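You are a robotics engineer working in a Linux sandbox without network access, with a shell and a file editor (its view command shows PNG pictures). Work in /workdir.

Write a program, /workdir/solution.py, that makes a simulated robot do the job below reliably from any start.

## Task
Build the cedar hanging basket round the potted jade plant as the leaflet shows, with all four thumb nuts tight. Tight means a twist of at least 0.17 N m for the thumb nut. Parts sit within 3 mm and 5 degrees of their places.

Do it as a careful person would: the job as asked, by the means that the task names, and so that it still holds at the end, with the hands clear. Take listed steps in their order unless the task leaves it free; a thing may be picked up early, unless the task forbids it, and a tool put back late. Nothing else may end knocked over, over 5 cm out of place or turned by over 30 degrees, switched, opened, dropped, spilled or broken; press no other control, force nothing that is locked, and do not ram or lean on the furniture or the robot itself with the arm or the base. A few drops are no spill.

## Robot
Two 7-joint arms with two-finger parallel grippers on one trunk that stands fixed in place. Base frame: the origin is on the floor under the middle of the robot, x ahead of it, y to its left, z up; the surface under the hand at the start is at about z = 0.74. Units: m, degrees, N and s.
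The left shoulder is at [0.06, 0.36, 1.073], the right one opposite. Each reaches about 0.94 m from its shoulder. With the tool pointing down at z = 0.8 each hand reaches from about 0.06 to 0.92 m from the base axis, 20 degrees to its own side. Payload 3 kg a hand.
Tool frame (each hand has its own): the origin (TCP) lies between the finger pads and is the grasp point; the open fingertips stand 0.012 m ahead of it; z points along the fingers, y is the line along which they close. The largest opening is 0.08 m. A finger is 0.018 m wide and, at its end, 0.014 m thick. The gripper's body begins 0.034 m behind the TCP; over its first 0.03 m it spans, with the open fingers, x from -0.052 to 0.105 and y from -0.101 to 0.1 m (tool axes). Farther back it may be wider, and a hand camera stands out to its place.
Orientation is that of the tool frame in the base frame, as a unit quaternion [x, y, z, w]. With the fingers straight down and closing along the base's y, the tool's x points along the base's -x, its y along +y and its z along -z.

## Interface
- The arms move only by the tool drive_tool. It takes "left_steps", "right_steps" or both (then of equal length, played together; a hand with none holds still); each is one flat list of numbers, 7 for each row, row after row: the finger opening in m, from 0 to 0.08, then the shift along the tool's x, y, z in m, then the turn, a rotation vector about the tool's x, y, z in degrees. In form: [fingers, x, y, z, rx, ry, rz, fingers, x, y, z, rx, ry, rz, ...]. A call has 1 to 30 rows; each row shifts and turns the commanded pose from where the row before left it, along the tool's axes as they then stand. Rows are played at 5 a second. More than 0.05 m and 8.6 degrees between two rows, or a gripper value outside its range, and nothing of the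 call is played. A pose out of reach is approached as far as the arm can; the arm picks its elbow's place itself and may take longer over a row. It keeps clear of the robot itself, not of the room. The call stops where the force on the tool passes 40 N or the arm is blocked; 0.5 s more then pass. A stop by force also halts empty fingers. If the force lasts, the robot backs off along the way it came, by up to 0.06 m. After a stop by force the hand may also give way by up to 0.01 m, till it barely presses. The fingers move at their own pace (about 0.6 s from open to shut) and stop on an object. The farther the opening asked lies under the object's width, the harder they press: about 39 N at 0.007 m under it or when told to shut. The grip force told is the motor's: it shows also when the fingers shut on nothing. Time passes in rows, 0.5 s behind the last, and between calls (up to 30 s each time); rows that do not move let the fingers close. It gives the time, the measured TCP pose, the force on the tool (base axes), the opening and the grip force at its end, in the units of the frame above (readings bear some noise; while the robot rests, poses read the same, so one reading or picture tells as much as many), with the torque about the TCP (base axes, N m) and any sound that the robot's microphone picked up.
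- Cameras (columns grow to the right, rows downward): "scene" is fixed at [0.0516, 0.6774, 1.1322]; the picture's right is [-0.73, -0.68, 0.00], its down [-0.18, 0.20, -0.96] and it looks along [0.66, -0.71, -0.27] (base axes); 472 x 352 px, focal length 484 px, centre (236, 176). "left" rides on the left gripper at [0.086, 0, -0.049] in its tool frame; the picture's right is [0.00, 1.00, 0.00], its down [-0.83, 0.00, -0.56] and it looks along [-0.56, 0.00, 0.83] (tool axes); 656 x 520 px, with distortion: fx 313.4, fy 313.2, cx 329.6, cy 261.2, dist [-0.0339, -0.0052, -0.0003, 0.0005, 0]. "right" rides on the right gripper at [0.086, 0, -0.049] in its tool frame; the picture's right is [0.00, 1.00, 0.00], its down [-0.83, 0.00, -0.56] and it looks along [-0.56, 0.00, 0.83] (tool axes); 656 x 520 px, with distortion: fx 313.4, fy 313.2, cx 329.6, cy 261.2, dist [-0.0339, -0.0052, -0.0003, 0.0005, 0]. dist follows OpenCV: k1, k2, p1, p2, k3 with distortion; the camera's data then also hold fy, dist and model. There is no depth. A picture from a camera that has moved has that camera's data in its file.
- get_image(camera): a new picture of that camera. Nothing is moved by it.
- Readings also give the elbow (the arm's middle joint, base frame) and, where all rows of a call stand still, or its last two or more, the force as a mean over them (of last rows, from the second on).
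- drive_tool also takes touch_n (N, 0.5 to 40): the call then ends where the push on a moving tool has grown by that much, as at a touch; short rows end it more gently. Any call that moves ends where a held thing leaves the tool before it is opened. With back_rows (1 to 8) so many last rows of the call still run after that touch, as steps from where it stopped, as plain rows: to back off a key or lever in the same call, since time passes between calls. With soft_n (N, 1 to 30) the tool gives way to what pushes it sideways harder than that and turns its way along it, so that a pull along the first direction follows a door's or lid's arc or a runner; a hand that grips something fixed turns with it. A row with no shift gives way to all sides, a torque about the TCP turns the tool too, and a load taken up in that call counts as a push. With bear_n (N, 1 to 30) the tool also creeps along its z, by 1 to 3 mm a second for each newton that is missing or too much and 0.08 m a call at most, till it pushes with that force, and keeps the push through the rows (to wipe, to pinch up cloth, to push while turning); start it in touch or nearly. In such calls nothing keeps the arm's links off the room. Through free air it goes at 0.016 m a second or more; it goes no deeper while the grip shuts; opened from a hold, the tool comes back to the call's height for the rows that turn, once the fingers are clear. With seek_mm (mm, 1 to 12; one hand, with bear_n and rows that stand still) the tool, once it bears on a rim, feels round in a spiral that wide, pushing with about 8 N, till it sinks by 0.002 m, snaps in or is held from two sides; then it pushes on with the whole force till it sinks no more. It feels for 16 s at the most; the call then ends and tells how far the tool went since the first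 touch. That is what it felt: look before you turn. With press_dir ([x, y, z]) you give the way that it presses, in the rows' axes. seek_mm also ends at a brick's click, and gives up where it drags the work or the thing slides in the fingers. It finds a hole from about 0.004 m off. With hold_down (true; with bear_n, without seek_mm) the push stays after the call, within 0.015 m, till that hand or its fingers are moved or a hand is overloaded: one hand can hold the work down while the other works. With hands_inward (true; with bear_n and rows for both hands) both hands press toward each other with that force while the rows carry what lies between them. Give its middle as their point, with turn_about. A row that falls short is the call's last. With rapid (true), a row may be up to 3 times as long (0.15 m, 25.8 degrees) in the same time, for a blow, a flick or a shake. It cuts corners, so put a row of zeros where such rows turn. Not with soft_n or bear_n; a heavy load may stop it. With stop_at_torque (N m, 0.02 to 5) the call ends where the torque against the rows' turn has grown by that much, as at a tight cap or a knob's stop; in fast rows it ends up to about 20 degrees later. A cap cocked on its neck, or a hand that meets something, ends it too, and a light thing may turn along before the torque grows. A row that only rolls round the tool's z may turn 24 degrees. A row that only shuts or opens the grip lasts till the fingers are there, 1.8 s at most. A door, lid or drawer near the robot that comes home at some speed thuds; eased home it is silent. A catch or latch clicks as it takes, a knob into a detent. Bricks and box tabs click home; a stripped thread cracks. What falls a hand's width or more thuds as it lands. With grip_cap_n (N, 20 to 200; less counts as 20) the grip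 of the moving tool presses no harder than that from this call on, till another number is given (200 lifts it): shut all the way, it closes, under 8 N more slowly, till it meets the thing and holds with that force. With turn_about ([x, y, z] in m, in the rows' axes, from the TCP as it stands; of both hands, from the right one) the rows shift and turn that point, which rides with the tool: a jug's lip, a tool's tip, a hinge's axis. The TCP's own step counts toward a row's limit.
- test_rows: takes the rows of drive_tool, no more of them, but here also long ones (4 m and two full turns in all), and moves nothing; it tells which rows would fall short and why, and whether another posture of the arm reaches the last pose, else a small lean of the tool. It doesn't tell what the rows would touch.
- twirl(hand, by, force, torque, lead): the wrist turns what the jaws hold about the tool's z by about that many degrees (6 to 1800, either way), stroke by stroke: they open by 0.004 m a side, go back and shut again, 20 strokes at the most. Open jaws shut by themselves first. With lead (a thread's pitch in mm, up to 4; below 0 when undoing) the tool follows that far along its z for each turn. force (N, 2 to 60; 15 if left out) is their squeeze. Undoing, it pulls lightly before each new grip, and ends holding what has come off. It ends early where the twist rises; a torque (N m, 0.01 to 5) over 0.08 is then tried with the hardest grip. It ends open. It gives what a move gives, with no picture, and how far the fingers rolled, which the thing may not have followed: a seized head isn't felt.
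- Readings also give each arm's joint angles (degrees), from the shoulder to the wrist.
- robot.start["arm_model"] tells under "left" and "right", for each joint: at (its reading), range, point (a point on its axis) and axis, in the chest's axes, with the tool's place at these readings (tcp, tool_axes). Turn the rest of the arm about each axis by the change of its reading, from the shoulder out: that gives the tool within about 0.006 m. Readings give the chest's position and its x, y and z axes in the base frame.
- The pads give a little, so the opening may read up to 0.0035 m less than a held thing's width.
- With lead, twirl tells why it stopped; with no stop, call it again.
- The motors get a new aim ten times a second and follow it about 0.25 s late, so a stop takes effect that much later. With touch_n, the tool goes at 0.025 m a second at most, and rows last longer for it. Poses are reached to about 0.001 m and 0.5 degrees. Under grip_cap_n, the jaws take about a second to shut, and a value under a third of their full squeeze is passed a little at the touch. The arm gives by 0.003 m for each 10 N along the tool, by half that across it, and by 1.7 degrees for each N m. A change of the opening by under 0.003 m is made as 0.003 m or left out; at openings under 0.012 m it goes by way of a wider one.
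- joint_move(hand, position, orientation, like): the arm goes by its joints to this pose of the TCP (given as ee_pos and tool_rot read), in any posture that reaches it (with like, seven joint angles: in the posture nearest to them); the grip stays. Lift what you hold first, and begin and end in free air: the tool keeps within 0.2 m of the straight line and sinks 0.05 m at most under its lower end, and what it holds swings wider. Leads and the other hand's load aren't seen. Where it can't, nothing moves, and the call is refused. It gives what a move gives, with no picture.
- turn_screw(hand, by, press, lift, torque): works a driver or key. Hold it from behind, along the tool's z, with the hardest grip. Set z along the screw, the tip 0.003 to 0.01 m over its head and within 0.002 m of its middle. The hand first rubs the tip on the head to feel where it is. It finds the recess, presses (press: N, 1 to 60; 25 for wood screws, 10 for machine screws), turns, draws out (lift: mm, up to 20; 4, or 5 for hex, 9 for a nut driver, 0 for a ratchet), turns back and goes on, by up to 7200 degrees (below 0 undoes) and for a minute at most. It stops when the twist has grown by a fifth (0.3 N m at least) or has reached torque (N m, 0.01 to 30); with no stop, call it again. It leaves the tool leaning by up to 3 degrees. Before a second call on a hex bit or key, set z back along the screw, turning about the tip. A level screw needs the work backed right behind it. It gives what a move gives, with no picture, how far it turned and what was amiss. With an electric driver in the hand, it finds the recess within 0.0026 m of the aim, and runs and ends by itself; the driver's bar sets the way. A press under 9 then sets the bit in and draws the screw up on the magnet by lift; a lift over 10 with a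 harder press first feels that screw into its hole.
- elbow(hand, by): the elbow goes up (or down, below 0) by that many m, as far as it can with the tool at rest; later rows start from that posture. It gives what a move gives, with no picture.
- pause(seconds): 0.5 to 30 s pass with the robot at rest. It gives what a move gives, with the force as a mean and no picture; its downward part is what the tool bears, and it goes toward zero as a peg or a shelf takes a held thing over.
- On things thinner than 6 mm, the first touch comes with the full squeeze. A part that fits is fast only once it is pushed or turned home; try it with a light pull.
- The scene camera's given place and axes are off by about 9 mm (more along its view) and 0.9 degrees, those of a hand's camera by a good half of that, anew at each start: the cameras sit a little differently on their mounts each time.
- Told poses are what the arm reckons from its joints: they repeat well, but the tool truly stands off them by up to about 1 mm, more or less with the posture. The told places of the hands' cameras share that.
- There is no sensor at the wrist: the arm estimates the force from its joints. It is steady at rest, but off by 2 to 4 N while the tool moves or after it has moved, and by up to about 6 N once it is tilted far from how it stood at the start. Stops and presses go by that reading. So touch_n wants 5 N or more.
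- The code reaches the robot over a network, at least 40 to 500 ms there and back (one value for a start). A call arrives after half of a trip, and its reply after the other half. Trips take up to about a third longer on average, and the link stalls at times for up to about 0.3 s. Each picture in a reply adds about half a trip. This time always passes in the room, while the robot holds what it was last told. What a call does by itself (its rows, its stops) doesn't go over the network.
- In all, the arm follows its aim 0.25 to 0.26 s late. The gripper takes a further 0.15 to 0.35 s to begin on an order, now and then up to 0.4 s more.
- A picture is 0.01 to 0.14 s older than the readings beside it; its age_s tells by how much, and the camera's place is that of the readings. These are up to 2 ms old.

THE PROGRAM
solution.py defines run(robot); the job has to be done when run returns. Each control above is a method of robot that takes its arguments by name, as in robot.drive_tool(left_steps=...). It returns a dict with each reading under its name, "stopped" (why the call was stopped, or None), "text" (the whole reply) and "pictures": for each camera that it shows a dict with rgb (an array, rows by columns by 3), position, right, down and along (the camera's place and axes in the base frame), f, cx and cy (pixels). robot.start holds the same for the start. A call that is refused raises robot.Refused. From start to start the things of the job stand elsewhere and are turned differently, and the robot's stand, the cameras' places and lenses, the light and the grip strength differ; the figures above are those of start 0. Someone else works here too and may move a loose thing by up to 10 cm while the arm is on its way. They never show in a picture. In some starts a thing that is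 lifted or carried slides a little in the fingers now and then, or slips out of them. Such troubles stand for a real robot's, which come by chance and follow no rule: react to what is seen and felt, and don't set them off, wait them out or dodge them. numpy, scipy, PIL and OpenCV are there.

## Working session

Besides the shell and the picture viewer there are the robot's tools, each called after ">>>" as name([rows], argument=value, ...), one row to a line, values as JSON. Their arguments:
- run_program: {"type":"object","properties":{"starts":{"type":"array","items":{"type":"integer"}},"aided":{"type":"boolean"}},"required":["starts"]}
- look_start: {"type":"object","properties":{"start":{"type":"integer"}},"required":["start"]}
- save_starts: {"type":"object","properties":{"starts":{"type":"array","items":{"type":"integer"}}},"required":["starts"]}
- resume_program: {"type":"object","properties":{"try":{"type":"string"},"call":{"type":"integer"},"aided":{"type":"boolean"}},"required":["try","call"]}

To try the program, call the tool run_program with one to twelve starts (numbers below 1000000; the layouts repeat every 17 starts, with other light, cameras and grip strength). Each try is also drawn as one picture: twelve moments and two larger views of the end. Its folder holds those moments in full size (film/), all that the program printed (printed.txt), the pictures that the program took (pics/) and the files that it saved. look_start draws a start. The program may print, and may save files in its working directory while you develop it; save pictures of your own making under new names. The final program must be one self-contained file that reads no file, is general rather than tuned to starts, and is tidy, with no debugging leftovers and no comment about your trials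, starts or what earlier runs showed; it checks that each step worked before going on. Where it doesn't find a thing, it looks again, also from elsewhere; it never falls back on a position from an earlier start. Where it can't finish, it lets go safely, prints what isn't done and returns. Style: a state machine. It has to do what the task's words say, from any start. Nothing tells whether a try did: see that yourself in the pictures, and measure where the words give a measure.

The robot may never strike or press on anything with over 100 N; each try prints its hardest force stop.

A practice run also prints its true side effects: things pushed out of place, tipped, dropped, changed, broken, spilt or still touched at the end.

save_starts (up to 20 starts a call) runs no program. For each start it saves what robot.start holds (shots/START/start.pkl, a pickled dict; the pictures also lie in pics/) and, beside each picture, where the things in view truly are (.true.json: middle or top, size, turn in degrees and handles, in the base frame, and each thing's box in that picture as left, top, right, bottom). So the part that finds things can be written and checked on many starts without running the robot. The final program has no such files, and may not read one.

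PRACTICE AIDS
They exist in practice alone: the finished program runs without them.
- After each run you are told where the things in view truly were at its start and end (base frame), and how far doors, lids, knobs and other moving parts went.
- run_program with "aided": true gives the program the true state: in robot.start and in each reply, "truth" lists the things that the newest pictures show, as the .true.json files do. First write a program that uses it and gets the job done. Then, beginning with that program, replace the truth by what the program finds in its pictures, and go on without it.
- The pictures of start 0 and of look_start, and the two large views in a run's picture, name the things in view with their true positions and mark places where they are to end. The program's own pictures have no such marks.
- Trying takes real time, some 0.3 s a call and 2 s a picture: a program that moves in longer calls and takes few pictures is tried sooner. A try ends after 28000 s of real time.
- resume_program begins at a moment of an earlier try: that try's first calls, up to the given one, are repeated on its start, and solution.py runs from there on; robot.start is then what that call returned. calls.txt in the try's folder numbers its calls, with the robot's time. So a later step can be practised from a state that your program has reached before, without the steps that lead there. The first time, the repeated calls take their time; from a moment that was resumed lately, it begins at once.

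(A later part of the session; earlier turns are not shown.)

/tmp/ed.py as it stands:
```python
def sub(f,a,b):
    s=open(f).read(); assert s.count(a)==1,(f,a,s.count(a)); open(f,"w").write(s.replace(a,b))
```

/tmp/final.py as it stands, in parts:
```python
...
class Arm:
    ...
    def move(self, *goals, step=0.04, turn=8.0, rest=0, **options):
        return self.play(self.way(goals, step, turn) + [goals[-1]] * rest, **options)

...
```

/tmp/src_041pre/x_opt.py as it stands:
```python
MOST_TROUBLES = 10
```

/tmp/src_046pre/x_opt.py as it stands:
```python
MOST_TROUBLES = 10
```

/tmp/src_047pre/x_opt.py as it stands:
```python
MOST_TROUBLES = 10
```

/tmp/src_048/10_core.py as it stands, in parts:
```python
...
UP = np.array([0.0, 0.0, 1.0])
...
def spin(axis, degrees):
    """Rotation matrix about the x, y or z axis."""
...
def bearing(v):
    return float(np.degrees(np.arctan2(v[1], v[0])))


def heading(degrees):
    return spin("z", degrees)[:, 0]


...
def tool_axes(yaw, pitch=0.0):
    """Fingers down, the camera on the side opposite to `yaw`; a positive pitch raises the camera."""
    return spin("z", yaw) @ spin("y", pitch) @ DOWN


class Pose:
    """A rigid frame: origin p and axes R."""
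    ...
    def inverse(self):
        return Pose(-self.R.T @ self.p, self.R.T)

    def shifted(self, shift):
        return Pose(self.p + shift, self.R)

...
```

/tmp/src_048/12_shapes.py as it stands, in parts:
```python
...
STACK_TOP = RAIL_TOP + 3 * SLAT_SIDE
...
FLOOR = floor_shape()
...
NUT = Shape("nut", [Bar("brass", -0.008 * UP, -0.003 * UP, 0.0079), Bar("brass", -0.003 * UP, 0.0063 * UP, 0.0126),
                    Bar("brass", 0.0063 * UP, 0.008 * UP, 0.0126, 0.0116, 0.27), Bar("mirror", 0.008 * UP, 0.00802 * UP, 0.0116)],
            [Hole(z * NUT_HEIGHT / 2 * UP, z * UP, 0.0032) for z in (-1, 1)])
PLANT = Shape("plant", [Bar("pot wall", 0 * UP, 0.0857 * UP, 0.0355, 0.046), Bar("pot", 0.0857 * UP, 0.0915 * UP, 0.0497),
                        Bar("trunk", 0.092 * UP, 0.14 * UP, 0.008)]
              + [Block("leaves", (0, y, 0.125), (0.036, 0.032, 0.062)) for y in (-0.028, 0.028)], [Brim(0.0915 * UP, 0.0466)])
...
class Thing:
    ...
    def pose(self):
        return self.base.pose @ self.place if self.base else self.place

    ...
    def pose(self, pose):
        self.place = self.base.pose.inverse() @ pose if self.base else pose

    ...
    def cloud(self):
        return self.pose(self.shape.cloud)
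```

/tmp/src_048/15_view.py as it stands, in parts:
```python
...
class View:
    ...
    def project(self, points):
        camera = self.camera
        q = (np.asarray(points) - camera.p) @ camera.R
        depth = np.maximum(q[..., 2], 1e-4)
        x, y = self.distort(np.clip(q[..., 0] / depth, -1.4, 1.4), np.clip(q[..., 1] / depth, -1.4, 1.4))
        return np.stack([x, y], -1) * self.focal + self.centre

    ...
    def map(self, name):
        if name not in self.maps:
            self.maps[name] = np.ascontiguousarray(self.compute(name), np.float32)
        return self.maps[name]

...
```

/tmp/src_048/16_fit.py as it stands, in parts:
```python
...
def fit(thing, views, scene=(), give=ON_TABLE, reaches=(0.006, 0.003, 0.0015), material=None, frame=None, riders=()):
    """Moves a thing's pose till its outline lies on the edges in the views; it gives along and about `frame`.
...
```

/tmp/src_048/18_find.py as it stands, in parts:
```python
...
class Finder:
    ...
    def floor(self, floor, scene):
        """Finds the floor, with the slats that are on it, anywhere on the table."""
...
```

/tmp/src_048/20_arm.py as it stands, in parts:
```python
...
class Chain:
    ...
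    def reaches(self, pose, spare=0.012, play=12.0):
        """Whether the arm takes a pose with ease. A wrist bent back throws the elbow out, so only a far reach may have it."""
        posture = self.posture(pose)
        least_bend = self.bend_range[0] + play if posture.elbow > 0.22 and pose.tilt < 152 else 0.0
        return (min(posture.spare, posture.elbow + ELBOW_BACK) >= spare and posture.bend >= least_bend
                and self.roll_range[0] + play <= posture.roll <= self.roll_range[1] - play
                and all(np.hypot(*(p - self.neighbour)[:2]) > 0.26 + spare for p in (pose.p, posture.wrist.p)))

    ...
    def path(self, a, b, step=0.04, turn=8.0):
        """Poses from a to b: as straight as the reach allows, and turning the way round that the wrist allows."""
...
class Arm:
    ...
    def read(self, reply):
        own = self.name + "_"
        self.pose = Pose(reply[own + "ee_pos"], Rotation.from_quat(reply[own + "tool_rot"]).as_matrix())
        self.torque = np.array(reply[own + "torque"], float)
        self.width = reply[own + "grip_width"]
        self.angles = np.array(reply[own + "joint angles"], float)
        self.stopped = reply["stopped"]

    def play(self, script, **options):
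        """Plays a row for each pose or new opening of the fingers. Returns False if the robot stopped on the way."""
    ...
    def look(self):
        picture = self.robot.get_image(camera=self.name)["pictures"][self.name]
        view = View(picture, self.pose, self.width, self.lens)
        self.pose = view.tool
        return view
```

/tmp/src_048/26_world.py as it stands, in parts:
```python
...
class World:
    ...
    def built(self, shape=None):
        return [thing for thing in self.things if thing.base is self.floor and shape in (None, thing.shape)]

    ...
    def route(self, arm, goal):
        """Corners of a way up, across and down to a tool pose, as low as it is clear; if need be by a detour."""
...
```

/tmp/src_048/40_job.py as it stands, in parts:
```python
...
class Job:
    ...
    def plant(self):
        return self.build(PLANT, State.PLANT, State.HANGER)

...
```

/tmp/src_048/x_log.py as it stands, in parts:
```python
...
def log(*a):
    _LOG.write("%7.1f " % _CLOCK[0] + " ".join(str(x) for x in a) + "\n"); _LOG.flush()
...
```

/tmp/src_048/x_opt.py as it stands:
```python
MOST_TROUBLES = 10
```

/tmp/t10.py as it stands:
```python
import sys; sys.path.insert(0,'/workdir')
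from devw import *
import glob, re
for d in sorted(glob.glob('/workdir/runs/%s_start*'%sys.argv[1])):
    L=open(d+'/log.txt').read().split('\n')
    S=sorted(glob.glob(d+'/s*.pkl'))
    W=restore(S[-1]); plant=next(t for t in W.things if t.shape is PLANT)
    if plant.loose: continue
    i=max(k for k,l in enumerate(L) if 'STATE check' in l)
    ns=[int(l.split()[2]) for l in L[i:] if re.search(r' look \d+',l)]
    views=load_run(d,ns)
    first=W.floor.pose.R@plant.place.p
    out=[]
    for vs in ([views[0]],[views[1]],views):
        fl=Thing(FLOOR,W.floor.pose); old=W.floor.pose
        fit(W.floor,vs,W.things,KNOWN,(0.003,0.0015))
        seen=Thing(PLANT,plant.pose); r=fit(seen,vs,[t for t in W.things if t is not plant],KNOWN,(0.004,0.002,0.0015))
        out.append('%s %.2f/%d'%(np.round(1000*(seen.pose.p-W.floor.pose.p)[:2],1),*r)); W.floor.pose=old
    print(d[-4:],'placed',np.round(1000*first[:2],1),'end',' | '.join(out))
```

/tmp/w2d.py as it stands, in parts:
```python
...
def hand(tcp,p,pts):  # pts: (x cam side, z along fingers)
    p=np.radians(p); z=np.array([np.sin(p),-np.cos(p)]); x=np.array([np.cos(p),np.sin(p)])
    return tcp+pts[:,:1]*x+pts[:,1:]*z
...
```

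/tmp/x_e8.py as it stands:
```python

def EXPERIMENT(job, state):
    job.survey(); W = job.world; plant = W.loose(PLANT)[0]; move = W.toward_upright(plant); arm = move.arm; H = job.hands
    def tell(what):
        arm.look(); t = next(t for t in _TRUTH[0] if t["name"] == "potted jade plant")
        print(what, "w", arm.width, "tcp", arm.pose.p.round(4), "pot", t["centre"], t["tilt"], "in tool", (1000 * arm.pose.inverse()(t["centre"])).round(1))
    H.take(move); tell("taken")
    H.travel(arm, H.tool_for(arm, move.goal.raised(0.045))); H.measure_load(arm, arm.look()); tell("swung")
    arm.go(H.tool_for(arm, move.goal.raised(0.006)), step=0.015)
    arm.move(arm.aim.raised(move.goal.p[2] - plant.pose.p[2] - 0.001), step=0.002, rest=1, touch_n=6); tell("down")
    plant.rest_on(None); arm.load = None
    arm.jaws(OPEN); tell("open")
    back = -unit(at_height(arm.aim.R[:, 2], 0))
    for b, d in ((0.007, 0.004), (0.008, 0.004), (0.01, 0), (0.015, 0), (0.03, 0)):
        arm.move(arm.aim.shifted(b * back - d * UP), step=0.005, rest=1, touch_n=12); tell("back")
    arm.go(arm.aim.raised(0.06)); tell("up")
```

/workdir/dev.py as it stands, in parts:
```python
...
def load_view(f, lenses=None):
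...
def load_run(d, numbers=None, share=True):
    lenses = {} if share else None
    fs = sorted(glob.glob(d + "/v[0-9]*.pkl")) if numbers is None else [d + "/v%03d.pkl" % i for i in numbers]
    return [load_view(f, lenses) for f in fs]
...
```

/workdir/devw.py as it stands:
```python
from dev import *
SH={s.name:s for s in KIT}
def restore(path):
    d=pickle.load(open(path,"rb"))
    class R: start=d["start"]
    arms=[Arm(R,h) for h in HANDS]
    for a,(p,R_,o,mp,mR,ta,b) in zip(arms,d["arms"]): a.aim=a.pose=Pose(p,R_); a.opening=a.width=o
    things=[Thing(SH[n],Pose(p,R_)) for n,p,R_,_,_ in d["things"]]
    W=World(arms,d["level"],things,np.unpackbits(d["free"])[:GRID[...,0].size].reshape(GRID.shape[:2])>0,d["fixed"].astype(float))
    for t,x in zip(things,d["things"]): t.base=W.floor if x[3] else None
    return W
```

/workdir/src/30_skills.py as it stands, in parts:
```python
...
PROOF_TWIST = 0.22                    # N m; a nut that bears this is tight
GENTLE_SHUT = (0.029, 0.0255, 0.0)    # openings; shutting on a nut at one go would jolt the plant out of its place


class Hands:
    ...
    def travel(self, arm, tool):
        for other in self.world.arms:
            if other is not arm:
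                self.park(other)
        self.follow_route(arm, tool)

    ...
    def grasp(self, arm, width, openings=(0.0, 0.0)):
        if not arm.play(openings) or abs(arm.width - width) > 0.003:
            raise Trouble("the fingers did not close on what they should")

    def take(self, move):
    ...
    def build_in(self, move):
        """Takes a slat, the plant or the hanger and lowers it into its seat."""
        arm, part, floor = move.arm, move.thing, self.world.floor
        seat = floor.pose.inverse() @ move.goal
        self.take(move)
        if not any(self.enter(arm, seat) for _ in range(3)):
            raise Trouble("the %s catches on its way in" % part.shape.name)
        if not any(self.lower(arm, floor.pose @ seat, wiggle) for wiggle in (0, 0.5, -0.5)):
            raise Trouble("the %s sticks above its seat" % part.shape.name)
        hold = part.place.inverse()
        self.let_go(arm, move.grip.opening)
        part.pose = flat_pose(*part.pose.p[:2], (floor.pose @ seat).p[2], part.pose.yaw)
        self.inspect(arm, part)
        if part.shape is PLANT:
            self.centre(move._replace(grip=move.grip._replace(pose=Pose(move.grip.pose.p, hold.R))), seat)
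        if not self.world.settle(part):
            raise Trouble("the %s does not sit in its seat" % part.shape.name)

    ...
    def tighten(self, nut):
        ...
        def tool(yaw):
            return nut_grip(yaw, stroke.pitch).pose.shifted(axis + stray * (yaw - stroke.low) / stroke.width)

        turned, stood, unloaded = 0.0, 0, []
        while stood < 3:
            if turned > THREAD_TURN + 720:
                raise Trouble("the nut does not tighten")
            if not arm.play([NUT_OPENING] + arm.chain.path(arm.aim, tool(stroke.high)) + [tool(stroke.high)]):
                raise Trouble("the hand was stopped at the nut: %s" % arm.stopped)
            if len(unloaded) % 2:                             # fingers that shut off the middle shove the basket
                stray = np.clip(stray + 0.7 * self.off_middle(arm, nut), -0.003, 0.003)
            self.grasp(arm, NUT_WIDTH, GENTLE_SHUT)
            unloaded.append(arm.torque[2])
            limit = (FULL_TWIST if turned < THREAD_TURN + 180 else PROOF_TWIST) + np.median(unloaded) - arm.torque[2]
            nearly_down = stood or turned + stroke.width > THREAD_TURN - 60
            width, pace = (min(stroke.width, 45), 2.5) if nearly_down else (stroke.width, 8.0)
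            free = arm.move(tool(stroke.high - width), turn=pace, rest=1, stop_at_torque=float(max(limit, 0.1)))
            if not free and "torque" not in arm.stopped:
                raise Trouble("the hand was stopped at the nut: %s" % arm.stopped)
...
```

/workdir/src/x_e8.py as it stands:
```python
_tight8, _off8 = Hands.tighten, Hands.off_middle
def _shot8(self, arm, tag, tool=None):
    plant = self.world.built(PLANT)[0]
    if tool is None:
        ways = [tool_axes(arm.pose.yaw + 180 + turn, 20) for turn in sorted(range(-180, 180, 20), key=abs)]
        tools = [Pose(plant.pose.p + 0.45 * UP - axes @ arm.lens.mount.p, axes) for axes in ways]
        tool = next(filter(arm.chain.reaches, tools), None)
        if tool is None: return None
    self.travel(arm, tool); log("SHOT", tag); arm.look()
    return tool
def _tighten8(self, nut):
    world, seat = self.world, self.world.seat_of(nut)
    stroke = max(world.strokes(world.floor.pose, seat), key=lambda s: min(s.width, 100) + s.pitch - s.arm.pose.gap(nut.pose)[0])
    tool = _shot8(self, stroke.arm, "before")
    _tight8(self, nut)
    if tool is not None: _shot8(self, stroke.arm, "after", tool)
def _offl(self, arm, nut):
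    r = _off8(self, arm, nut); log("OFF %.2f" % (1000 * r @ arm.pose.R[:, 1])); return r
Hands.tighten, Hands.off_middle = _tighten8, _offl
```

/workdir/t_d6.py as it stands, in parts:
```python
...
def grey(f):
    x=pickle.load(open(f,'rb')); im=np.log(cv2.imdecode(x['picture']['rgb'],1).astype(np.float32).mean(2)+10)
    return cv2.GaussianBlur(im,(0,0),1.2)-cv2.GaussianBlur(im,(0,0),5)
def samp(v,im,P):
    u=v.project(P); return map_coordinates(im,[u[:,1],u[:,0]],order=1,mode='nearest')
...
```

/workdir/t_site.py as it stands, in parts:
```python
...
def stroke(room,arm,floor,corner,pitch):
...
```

```bash
cd /workdir; python3 - <<'E'
import sys; sys.path.insert(0,'/tmp')
from ed import sub
sub('src/30_skills.py','''        if not arm.play(openings) or abs(arm.width - width) > 0.003:
''','''        arm.play(openings)
        if abs(arm.width - width) > 0.003:
''')
sub('src/x_e8.py','''    _tight8(self, nut)
    if tool is not None: _shot8(self, stroke.arm, "after", tool)''','''    before = world.floor.pose
    _tight8(self, nut)
    if tool is not None: _shot8(self, stroke.arm, "after", world.floor.pose @ before.inverse() @ tool)''')
E
./mk.sh src/x_opt.py src/x_e8.py
# offline check of off_middle and of the shot poses on a saved run
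python3 - <<'E'
import sys; sys.path.insert(0,'/workdir')
from devw import *
import glob
d='/workdir/runs/048_start5012'
for n in (134,145,158,168):
    v=load_run(d,[n])[0]
    nut=min((t for t in v.world if t.shape is NUT),key=lambda t:np.linalg.norm(t.pose.p-v.tool.p))
    p0=nut.pose
    for dz,dy in ((0,0),(0.001,0.0015),(0.001,-0.0015)):
        nut.pose=p0.shifted(dz*UP+dy*v.tool.R[:,1])
        r=fit(nut,[v],v.world,(0.002,0.002,0.002,0,0,0),(0.003,0.0015))
        print(n,r,np.round(1000*(nut.pose.p-v.tool.p)@v.tool.R[:,1],2),np.round(1000*(nut.pose.p-p0.p),1))
W=restore(sorted(glob.glob(d+'/s*.pkl'))[-1]); plant=W.built(PLANT)[0]
for arm in W.arms:
    tools=[Pose(plant.pose.p+0.45*UP-tool_axes(t,20)@arm.lens.mount.p,tool_axes(t,20)) for t in range(-180,180,20)]
    print(arm.name,[int(arm.chain.reaches(t)) for t in tools],tools[9].p)
    print(len(W.route(arm,tools[9])))
E
```

```text
134 (np.float64(0.8305084745762712), 59) -0.11 [-2.   2.6 -2.2]
134 (np.float64(0.7704918032786885), 61) -0.07 [-2.3  2.7 -2.3]
134 (np.float64(0.8305084745762712), 59) -0.15 [-1.9  2.4 -2.2]
145 (np.float64(0.8620689655172413), 58) 0.93 [ 0.3 -0.4 -0.1]
145 (np.float64(0.8703703703703703), 54) 0.96 [ 0.5 -0.2 -0.1]
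145 (np.float64(0.8448275862068966), 58) 0.87 [ 0.  -0.7 -0.2]
158 (np.float64(0.8888888888888888), 72) -0.11 [-0.   0.  -0.1]
158 (np.float64(0.9027777777777778), 72) -0.09 [-0.1  0.1 -0. ]
158 (np.float64(0.9166666666666666), 72) -0.1 [-0.1  0.1 -0.1]
168 (np.float64(0.9428571428571428), 70) -0.43 [ 1.4  1.  -1.6]
168 (np.float64(0.9428571428571428), 70) -0.42 [ 1.4  1.  -1.6]
168 (np.float64(0.9285714285714286), 70) -0.41 [ 1.4  1.  -1.6]
left [1, 1, 1, 1, 1, 0, 0, 0, 0, 0, 1, 1, 1, 1, 0, 0, 1, 1] [ 0.6024 -0.0915  1.1252]Traceback (most recent call last):
  File "<stdin>", line 17, in <module>
  File "<string>", line 1629, in route
dev.Trouble: no clear way for the left hand
```

```bash
cd /workdir; python3 - <<'E'
import sys; sys.path.insert(0,'/tmp')
from ed import sub
sub('src/x_e8.py','''    self.travel(arm, tool); log("SHOT", tag); arm.look()
''','''    try: self.travel(arm, tool)
    except Trouble as e:
        log("no shot", e); return None
    log("SHOT", tag); arm.look()
''')
sub('src/x_e8.py','''        ways = [tool_axes(arm.pose.yaw + 180 + turn, 20) for turn in sorted(range(-180, 180, 20), key=abs)]
        tools = [Pose(plant.pose.p + 0.45 * UP - axes @ arm.lens.mount.p, axes) for axes in ways]
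''','''        ways = [tool_axes(arm.pose.yaw + 180 + turn, 10) for turn in sorted(range(-180, 180, 20), key=abs)]
        tools = [Pose(plant.pose.p + 0.39 * UP - 0.05 * heading(self.world.floor.pose.yaw + 90 * round((bearing(plant.pose.p - arm.chain.shoulder) - self.world.floor.pose.yaw) / 90)) - axes @ arm.lens.mount.p, axes) for axes in ways]
''')
E
./mk.sh src/x_opt.py src/x_e8.py
python3 - <<'E'
import sys; sys.path.insert(0,'/workdir')
from devw import *
import glob
d='/workdir/runs/048_start5012'
W=restore(sorted(glob.glob(d+'/s*.pkl'))[-1]); plant=W.built(PLANT)[0]
print(max(t.cloud[:,2].max() for t in W.things))
for arm in W.arms:
    side=heading(W.floor.pose.yaw + 90 * round((bearing(plant.pose.p - arm.chain.shoulder) - W.floor.pose.yaw) / 90))
    tools=[Pose(plant.pose.p+0.39*UP-0.05*side-tool_axes(t,10)@arm.lens.mount.p,tool_axes(t,10)) for t in range(-180,180,20)]
    out=[]
    for t in tools:
        if not arm.chain.reaches(t): out.append('-'); continue
        try: out.append(len(W.route(arm,t)))
        except Trouble: out.append('x')
    print(arm.name,out,tools[9].p)
E
```

```text
1.0743770216206099
left [3, 3, 3, 3, 3, 3, 3, 3, 3, 3, 3, 3, 3, '-', '-', '-', 3, 3] [ 0.5652 -0.0842  1.0774]
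right ['-', '-', '-', '-', '-', 3, 3, 3, 3, 3, 3, 3, 3, 3, 3, 3, 3, 3] [ 0.5659 -0.0827  1.0781]
```

```bash
cd /workdir; sed -i 's/0.39 \* UP - 0.05 \*/0.43 * UP - 0.06 */' src/x_e8.py; ./mk.sh src/x_opt.py src/x_e8.py
```

```text
(no output)
```

>>> run_program(starts=[5015,5016,5017])

```text
start 5015: the program ran to its end; ended at 2341 s after 980 calls; force stops 0; side effects: none; picture: runs/049_start5015/film.png
truly, at the start (base frame, m): basket floor middle [0.717, -0.115, 0.793], turned 3.0 degrees; cedar slat middle [0.529, 0.09, 0.75], turned -86.0 degrees; cedar slat middle [0.611, 0.161, 0.75], turned -102.0 degrees; cedar slat middle [0.678, 0.122, 0.75], turned -91.0 degrees; cedar slat middle [0.718, 0.131, 0.75], turned -89.0 degrees; cedar slat middle [0.768, 0.149, 0.75], turned -83.0 degrees; cedar slat middle [0.818, 0.151, 0.75], turned -89.0 degrees; potted jade plant middle [0.654, -0.299, 0.818], turned -93.0 degrees; basket hanger middle [0.88, -0.422, 0.862], turned -178.0 degrees; thumb nut middle [0.456, 0.113, 0.748], turned 46.0 degrees; thumb nut middle [0.582, -0.051, 0.748], turned -173.0 degrees; thumb nut middle [0.524, -0.182, 0.748], turned 112.0 degrees; thumb nut middle [0.536, -0.29, 0.748], turned 25.0 degrees; young elephant ear middle [0.59, 0.461, 0.872], turned 0.0 degrees; young money tree middle [0.705, 0.46, 0.856], turned 0.0 degrees
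truly, at the end (base frame, m): basket floor middle [0.529, -0.098, 0.793], turned 2.0 degrees; cedar slat middle [0.533, -0.178, 0.782], turned -178.0 degrees; cedar slat middle [0.526, -0.017, 0.782], turned -178.0 degrees; cedar slat middle [0.45, -0.101, 0.802], turned -88.0 degrees; cedar slat middle [0.526, -0.018, 0.822], turned -178.0 degrees; cedar slat middle [0.61, -0.095, 0.802], turned -88.0 degrees; cedar slat middle [0.532, -0.177, 0.822], turned -178.0 degrees; potted jade plant middle [0.528, -0.098, 0.83], turned 4.0 degrees; basket hanger middle [0.53, -0.098, 0.953], turned -178.0 degrees; thumb nut middle [0.446, -0.021, 0.843], turned 77.0 degrees; thumb nut middle [0.606, -0.014, 0.843], turned 147.0 degrees; thumb nut middle [0.452, -0.181, 0.843], turned 52.0 degrees; thumb nut middle [0.612, -0.174, 0.843], turned 4.0 degrees; moss pole middle [0.645, 0.588, 0.857], turned -90.0 degrees; watering stake middle [0.585, 0.588, 0.808], turned -90.0 degrees; young elephant ear middle [0.59, 0.461, 0.872], turned 0.0 degrees
Trouble (stack the slats): the left hand was stopped: stopped in row 9 (left hand): the held thing left the tool; the commanded pose is now the measured one

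start 5016: the program ran to its end; ended at 1909 s after 937 calls; force stops 0; side effects: none; picture: runs/049_start5016/film.png
truly, at the start (base frame, m): basket floor middle [0.721, -0.157, 0.793], turned -85.0 degrees; cedar slat middle [0.463, 0.208, 0.75], turned 103.0 degrees; cedar slat middle [0.653, 0.098, 0.75], turned 95.0 degrees; cedar slat middle [0.457, -0.036, 0.75], turned 95.0 degrees; cedar slat middle [0.712, 0.136, 0.75], turned -86.0 degrees; cedar slat middle [0.759, 0.108, 0.75], turned 91.0 degrees; cedar slat middle [0.83, 0.168, 0.75], turned -89.0 degrees; potted jade plant middle [0.572, -0.443, 0.818], turned -15.0 degrees; basket hanger middle [0.852, -0.456, 0.862], turned -38.0 degrees; thumb nut middle [0.536, -0.237, 0.748], turned 29.0 degrees; thumb nut middle [0.559, 0.052, 0.748], turned -101.0 degrees; thumb nut middle [0.54, -0.117, 0.748], turned 115.0 degrees; thumb nut middle [0.561, -0.064, 0.748], turned 5.0 degrees; young elephant ear middle [0.59, 0.461, 0.872], turned 0.0 degrees; young money tree middle [0.705, 0.46, 0.856], turned 0.0 degrees; nursery pack middle [0.705, 0.47, 0.777], turned -90.0 degrees
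truly, at the end (base frame, m): basket floor middle [0.545, -0.137, 0.793], turned -101.0 degrees; cedar slat middle [0.562, -0.058, 0.802], turned 169.0 degrees; cedar slat middle [0.624, -0.152, 0.782], turned 79.0 degrees; cedar slat middle [0.467, -0.121, 0.782], turned 79.0 degrees; cedar slat middle [0.53, -0.216, 0.802], turned 169.0 degrees; cedar slat middle [0.468, -0.122, 0.822], turned 79.0 degrees; cedar slat middle [0.624, -0.152, 0.822], turned -101.0 degrees; potted jade plant middle [0.546, -0.139, 0.83], turned -100.0 degrees; basket hanger middle [0.546, -0.138, 0.953], turned -101.0 degrees; thumb nut middle [0.608, -0.231, 0.843], turned 1.0 degrees; thumb nut middle [0.64, -0.074, 0.843], turned -150.0 degrees; thumb nut middle [0.451, -0.2, 0.843], turned 92.0 degrees; thumb nut middle [0.483, -0.043, 0.843], turned 2.0 degrees; moss pole middle [0.645, 0.588, 0.857], turned -90.0 degrees; watering stake middle [0.585, 0.588, 0.808], turned -90.0 degrees; young elephant ear middle [0.59, 0.461, 0.872], turned 0.0 degrees

start 5017: the program ran to its end; ended at 2247 s after 1036 calls; force stops 0; side effects: none; picture: runs/049_start5017/film.png
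truly, at the start (base frame, m): basket floor middle [0.75, -0.13, 0.793], turned -90.0 degrees; cedar slat middle [0.402, 0.013, 0.75], turned 8.0 degrees; cedar slat middle [0.617, 0.137, 0.75], turned -86.0 degrees; cedar slat middle [0.682, 0.102, 0.75], turned -95.0 degrees; cedar slat middle [0.731, 0.135, 0.75], turned -88.0 degrees; cedar slat middle [0.784, 0.122, 0.75], turned -97.0 degrees; cedar slat middle [0.839, 0.143, 0.75], turned -92.0 degrees; potted jade plant middle [0.606, -0.462, 0.818], turned -125.0 degrees; basket hanger middle [0.894, -0.456, 0.862], turned 18.0 degrees; thumb nut middle [0.597, -0.062, 0.748], turned -79.0 degrees; thumb nut middle [0.74, -0.343, 0.748], turned -21.0 degrees; thumb nut middle [0.622, 0.002, 0.748], turned -3.0 degrees; thumb nut middle [0.77, -0.281, 0.748], turned 43.0 degrees; young money tree middle [0.705, 0.46, 0.856], turned 0.0 degrees; young elephant ear middle [0.59, 0.461, 0.872], turned 0.0 degrees; young monstera middle [0.82, 0.461, 0.861], turned 0.0 degrees
truly, at the end (base frame, m): basket floor middle [0.53, -0.137, 0.793], turned -89.0 degrees; cedar slat middle [0.45, -0.139, 0.782], turned 91.0 degrees; cedar slat middle [0.529, -0.057, 0.802], turned -179.0 degrees; cedar slat middle [0.61, -0.136, 0.782], turned -89.0 degrees; cedar slat middle [0.532, -0.217, 0.802], turned 1.0 degrees; cedar slat middle [0.45, -0.139, 0.822], turned -89.0 degrees; cedar slat middle [0.61, -0.136, 0.822], turned -89.0 degrees; potted jade plant middle [0.53, -0.137, 0.83], turned -88.0 degrees; basket hanger middle [0.53, -0.137, 0.953], turned 91.0 degrees; thumb nut middle [0.608, -0.055, 0.843], turned -135.0 degrees; thumb nut middle [0.611, -0.215, 0.843], turned -28.0 degrees; thumb nut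 middle [0.451, -0.218, 0.843], turned 43.0 degrees; thumb nut middle [0.448, -0.058, 0.843], turned -21.0 degrees; young elephant ear middle [0.59, 0.461, 0.872], turned 0.0 degrees; young money tree middle [0.705, 0.46, 0.856], turned 0.0 degrees; nursery pack middle [0.705, 0.47, 0.777], turned -90.0 degrees
Trouble (bring the basket's floor within reach): the nut is not where it should be
Trouble (stack the slats): the left hand was stopped: stopped in row 4 (left hand): the held thing left the tool; the commanded pose is now the measured one
```

```bash
cd /workdir; cat > /tmp/t14.py <<'E'
import sys; sys.path.insert(0,"/workdir")
src=open('/workdir/t_d6.py').read().split('for d in sorted')[0]; exec(src)
def track2(v0,i0,v,im,P,c,M,x0):
    a=samp(v0,i0,P)
    def f(x):
        R=spin('z',x[2]); return samp(v,im,M((P-c)@R.T+c+np.r_[x[:2]/1000,0]))-a
    return least_squares(f,x0,loss='soft_l1',f_scale=0.03,x_scale=1,jac='3-point').x
for d in sorted(sum([glob.glob('/workdir/runs/%s*'%a) for a in sys.argv[1:]],[])):
    L=open(d+"/log.txt").read().split("\n"); tag=None; print(d[-4:]); pairs=[]; offs=[]; tot=np.zeros(3)
    for l in L:
        w=l.split()
        if len(w)<2: continue
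        if w[1]=="SHOT":
            tag=w[2]
            if tag=='before': pairs.append([[],[],0,0])
        if w[1]=="OFF" and pairs: pairs[-1][1].append(float(w[2]))
        if w[1]=="TIGHTEN" and pairs: pairs[-1][3]=l.split('TIGHTEN')[1]
        if w[1]=="." and pairs and len(pairs[-1][0])==1 and 'STOP' in l: pairs[-1][2]+=1
        if w[1]=="look" and tag: pairs[-1][0].append(d+"/v%03d.pkl"%int(w[2])); tag=None
    for fs,offs,stops,nut in pairs:
        if len(fs)<2: print('  no pair',offs); continue
        v0,v1=load_view(fs[0]),load_view(fs[1]); i0,i1=grey(fs[0]),grey(fs[1])
        fl,fl1=(next(t for t in v.world if t.shape is FLOOR) for v in (v0,v1)); c=fl.pose.p; M=fl1.pose@fl.pose.inverse()
        g=np.mgrid[-.1:.1:.001,-.1:.1:.001].reshape(2,-1).T
        soil=fl.pose(np.c_[g,np.full(len(g),0.012+0.11)][np.hypot(*g.T)<0.046])
        m=(np.abs(np.abs(g[:,1])-0.08)<0.012)&(np.abs(g[:,0])<0.06); top=fl.pose(np.c_[g,np.full(len(g),STACK_TOP)][m]); m=(np.abs(np.abs(g[:,0])-0.08)<0.012)&(np.abs(g[:,1])<0.06); top=np.vstack([top,fl.pose(np.c_[g,np.full(len(g),STACK_TOP-0.02)][m])])
        green=ndimage.maximum_filter(v0.map('green'),5); u=v0.project(soil); soil=soil[map_coordinates(green,[u[:,1],u[:,0]],order=0)>0]
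        b=track2(v0,i0,v1,i1,top,c,M,np.zeros(3)+1e-3); a=track2(v0,i0,v1,i1,soil,c,M,b+1e-3); tot+=a-b
        print('  ',v0.hand[0],nut,'plant d',np.round(a-b,2),'b',np.round(b,1),'floor',np.round(1000*(fl1.pose.p-c)[:2],1),'%.1f'%(fl1.pose.yaw-fl.pose.yaw),'stops',stops,'\n       off',' '.join('%.1f'%o for o in offs))
    print('  total',np.round(tot,2))
E
python3 /tmp/t14.py 049; python3 /tmp/t10.py 049
```

```text
5015
   r  [ 0.6167 -0.1727  0.8485] plant d [ 0.11 -0.17 -0.07] b [-0.1  0.5  0.2] floor [-0.9  0.4] -0.5 stops 5 
       off 0.7 0.1 0.3 0.2 0.5 -0.6 0.6 -0.1 -0.5 0.3 -0.2 0.6 -0.7 -0.4 -0.3 -0.4 -0.5 -0.0
   l  [ 0.6019 -0.0126  0.8483] plant d [-0.68 -0.61  0.25] b [0.5 0.9 0.1] floor [-0.1  1.2] -1.1 stops 4 
       off -0.3 -0.0 -0.3 0.4 0.9 0.3 -0.8 1.2 -0.5 -0.2 0.9 0.5 0.1 0.4 -0.1
   l  [ 0.4442 -0.0218  0.8482] plant d [ 0.27 -0.77  0.39] b [-0.1 -0.3 -0.1] floor [-0.3 -0.6] -0.7 stops 4 
       off -0.2 0.9 -0.3 -1.3 1.6 -0.2 -0.5 0.3 0.2 -0.6 0.0 0.3 0.4 -0.4 -0.4
   r  [ 0.4535 -0.1814  0.8482] plant d [ 0.23 -0.29 -0.22] b [0.4 0.1 0.1] floor [-0.3 -0.7] -0.7 stops 4 
       off 0.5 -0.1 -0.2 0.4 -0.2 -0.0 -0.1 0.9 0.3 -0.6 0.1 0.2 0.6 0.2 -0.1 0.3
  total [-0.07 -1.84  0.35]
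5016
   r  [ 0.6227 -0.2274  0.8491] plant d [0.18 0.11 0.15] b [ 0.5 -0.2  0.1] floor [-0.9  0.2] -0.6 stops 3 
       off 1.8 -0.2 -0.2 0.1 -0.3 0.3 -0.2 -0.0 0.3 -0.7 0.6 -0.4 0.1 0.1 0.3 0.7
   l  [ 0.6365 -0.0681  0.8492] plant d [-0.77 -0.7   0.45] b [0.3 1.2 0.1] floor [-5.4  4.8] -5.1 stops 6 
       off -0.3 1.7 0.4 0.2 -0.1 0.7 0.5 -0.5 -0.2 0.1 -0.2 0.1 0.0 0.5 -0.2 -1.1 -0.5 -0.3
   l  [ 0.482  -0.0432  0.8492] plant d [-0.17 -0.06  0.19] b [-0.7 -0.2 -0. ] floor [-0.5 -0.2] -0.6 stops 3 
       off -0.3 0.5 -0.2 0.5 -0.6 0.4 -0.2 0.0 0.1 -0.3 0.3 -0.1 -0.0
   r  [ 0.4517 -0.1997  0.8492] plant d [ 0.01 -0.08  0.09] b [ 0.3 -0.2 -0.1] floor [0.4 0.1] -0.2 stops 3 
       off 0.7 0.5 -0.0 -0.4 0.4 0.2 -0.2 0.1 0.1 -0.7 -0.0 -0.2
  total [-0.75 -0.72  0.88]
5017
   r  [ 0.6162 -0.2127  0.8483] plant d [-0.31 -0.    0.22] b [-0.2  1.2  0.3] floor [0.8 0.9] -1.5 stops 6 
       off 0.1 0.4 0.1 -0.2 0.7 -0.1 -0.3 0.3 -0.3 0.3 0.3 -0.1 -0.5 0.3 0.2 -0.8 -0.1 0.6
   l  [ 0.6064 -0.0537  0.8489] plant d [ 0.18 -0.36  0.1 ] b [ 0.   0.7 -0.1] floor [-0.1  0.1] -1.3 stops 4 
       off 0.4 1.0 0.3 0.5 -0.6 0.9 -0.3 0.3 -0.1 0.1 -0.1 0.2 0.2 -1.2
   l  [ 0.4488 -0.0606  0.848 ] plant d [-0.31  0.02  0.74] b [-0.5  0.1 -0.2] floor [-1.1 -0.2] -0.7 stops 3 
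       off -0.6 0.7 1.7 -0.5 0.0 0.0 0.6 -0.3 -0.9 -0.2 0.1 0.1 -0.3
   r  [ 0.4515 -0.2186  0.8487] plant d [ 0.8  -0.17  0.37] b [ 1. -1.  0.] floor [-0.5  1.1] -0.2 stops 3 
       off 0.6 -0.2 -0.3 -0.2 -0.1 0.5 -0.4 0.0 0.3 0.2 0.2 0.2
  total [ 0.36 -0.51  1.43]
5015 placed [-0.3  1.3] end [ 0.4 -2.2] 0.96/54 | [1.5 0.5] 0.85/47 | [ 0.6 -1.2] 0.82/99
5016 placed [ 0.6 -0.8] end [ 1.4 -2.7] 0.80/55 | [ 1.6 -1.8] 0.71/56 | [ 1.4 -2.8] 0.77/111
5017 placed [ 1.2 -0.2] end [ 1.4 -1.8] 0.60/52 | [2.8 0.8] 0.87/55 | [ 1.3 -0.8] 0.75/108
```

```bash
cd /workdir; python3 - <<'E'
import sys; sys.path.insert(0,'/tmp')
from ed import sub
f='src/30_skills.py'
sub(f,'stray + 0.7 * self.off_middle','stray + 0.5 * self.off_middle')
sub(f,'''        seat = floor.pose.inverse() @ move.goal
        self.take(move)
        if not any(self.enter''','''        seat = floor.pose.inverse() @ (move.goal.shifted(-CREEP) if part.shape is PLANT else move.goal)
        self.take(move)
        if not any(self.enter''')
sub(f,'''would jolt the plant out of its place
''','''would jolt the plant out of its place
CREEP = np.array([0, -0.0007, 0])     # so far the plant creeps in its ring while the nuts are tightened
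''')
E
grep -n "def settle" -A22 src/26_world.py; grep -n "def stays" -A14 src/26_world.py
cat src/[0-9]*.py > /tmp/final.py; python3 -m py_compile /tmp/final.py; awk 'length>130' /tmp/final.py; python3 /tmp/unused.py; wc -l /tmp/final.py; grep -n "#" /tmp/final.py | grep -v "# -----" | sed 's/^\([0-9]*\):.*# /\1: /' ; grep -n "print(\|open(\|pickle\|truth" /tmp/final.py
```

```text
52:    def settle(self, part):
53-        """Counts a part as built in if it sits in an open seat; a nut, if it sits on its rod."""
54-        place = self.floor.pose.inverse() @ part.pose
55-        highest, tilt, turn = (THREAD_LENGTH, 8.0, 180.0) if part.shape is NUT else (0.0, 2.5, 4.0)
56-        for seat in self.open_seats(part.shape):
57-            aside, above = np.linalg.norm((place.p - seat.p)[:2]), place.p[2] - seat.p[2]
58-            square = place.tilt < tilt and abs(wrap(place.yaw - seat.yaw, 180)) < turn
59-            if square and aside < 0.0022 and -0.006 < above < highest + 0.003:
60-                part.base, part.place = self.floor, flat_pose(*place.p[:2], seat.p[2] + np.clip(above, 0, highest), place.yaw)
61-        return not part.loose
62-
63-    def threaded(self, part):
64-        """Whether a part is a nut that has taken hold of a rod."""
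65-        place = self.floor.pose.inverse()(part.pose.p)
66-        return part.shape is NUT and np.linalg.norm(np.abs(place[:2]) - ROD_OFFSET) < 0.005 and place[2] < ROD_TOP + 0.005
67-
68-    def seat_of(self, part):
69-        return min(SEATS[part.shape], key=lambda seat: seat.gap(part.place)[0])
70-
71-    def stays(self, part, views):
72-        """Whether a part that was built in is still in its seat, as far as the views show it."""
73-        seen = Thing(part.shape, part.pose)
74-        share, count = fit(seen, views, [thing for thing in self.things if thing is not part], KNOWN, (0.004, 0.002))
71:    def stays(self, part, views):
72-        """Whether a part that was built in is still in its seat, as far as the views show it."""
73-        seen = Thing(part.shape, part.pose)
74-        share, count = fit(seen, views, [thing for thing in self.things if thing is not part], KNOWN, (0.004, 0.002))
75-        return count < 30 or share > 0.35 and (self.floor.pose @ self.seat_of(part)).gap(seen.pose)[0] < 0.0045
76-
77-    def room(self, *without):
78-        return Room([thing for thing in self.things if thing not in without], self.fixed, self.level)
79-
80-    def access(self, arm, tool, opening, room, margin=0.0):
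81-        """The loose things in the hand's way down to a pose; None if it can't go there."""
82-        if not (arm.chain.reaches(tool) and arm.chain.reaches(tool.raised(HOVER))):
83-            return None
84-        return room.in_the_way(approach_hulls(arm, tool, opening), margin)
85-
def survey
def check
def recover
130 0 0 55
2610 /tmp/final.py
25: tool axes: fingers down, camera on the robot's side
130: the rods stand at plus or minus this, both ways, from the floor's middle
139: For each material: the map in which it stands out, and by how much at least (grey levels; below 0 if darker).
290: carried this high, the fingers pass over it if it falls
326: a nut on its side lies at one of these
532: How far a pose may give in a fit: m along and degrees about the base's axes.
747: nothing is put down nearer to the robot than this
748: no hand gets at what has fallen farther out
749: the leaflet leans back by at least this much for each metre of height
811: What tells a tall part at any tilt: maps, the points at which they stand out, and weights. The first is a solid lump.
1074: the elbows stay out of the space behind the robot, which no camera shows
1134: A sideways lean swings the wrist round.
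1304: In the tool's frame: the gripper's body, the box and the camera on it, and the last two links.
1311: In the wrist's frame: x toward the elbow, z along the wrist's hinge toward the robot's middle.
1383: the hand looks from this far above a grip
1384: at a nut the hand leans away from the hanger by one of these
1386: a nut drops onto its rod till it stands this far above its seat
1394: Where the parts belong in the floor's frame, in the leaflet's order.
1409: The tool's pose in the thing's frame, the opening on the way there, the width once shut, and a cost.
1465: A part with the axes `before` is taken, and swung about the fingers' closing line till it has the axes `after`.
1466: A swing that does not help it upright only takes it to a better place.
1514: so far the hand backs away from a pot that it has swung
1520: A thing's way to a goal pose in one grip, and the loose things that have to go first.
1536: Turned like this and standing about here, the basket offers each rod to one of the arms.
2050: The points of a part that lead the way onto the rods or into the ring, and how well they have to be lined up.
2053: a nut meets its seat after about so many degrees
2054: N m; about all that the pads can pass on to a nut
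2055: N m; a nut that bears this is tight
2056: openings; shutting on a nut at one go would jolt the plant out of its place
2057: so far the plant creeps in its ring while the nuts are tightened
2065: how the thing that was taken last lay before
2106: then only the fingers can tell
2183: the pot leans on the hand, and comes to stand as that backs away
2385: fingers that shut off the middle shove the basket
2440: Where each hand looks from to take stock: x, y, z, yaw and pitch of the tool.
2528: these views tell the plant's yaw too roughly
771:def footprint(things, growth):
781:    own = footprint([part], 0)
784:    return all((own & footprint([other], 0)).sum() < 0.4 * own.sum() for other in like)
942:        wood = self.evidence(SLAT_SIDE - 0.001, "wood") * ~footprint([t for t in scene if t.shape is FLOOR], 0.004)
982:            known = footprint([thing for thing in scene if thing.cloud[:, 2].max() > self.level + z - 0.02], 0.01)
1049:        own = footprint(things, 0.008)
1054:            leaves = (green > 0.75 * seen) & (seen > 2.5) & ~footprint([t for t in things if t.shape is PLANT], 0.05)
1718:        taken = ~self.free | kept | footprint([Thing(FLOOR, self.goal or self.floor.pose)], 0.11 if thing.shape.tall else 0.03)
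1722:                taken = taken | footprint([other], 0.05 if wide else 0.028)
2002:        kept = footprint([Thing(FLOOR, pose) for pose in self.sweep(self.goal)], 0.015)
2485:                print("Trouble (%s): %s" % (state.value, trouble))
2593:            print("Not done:", lack)
```

```bash
cd /workdir; cp -r src /tmp/src_050; cat src/[0-9]*.py > solution.py; python3 -m py_compile solution.py; cmp solution.py /tmp/final.py && echo ok
```

```text
ok
```

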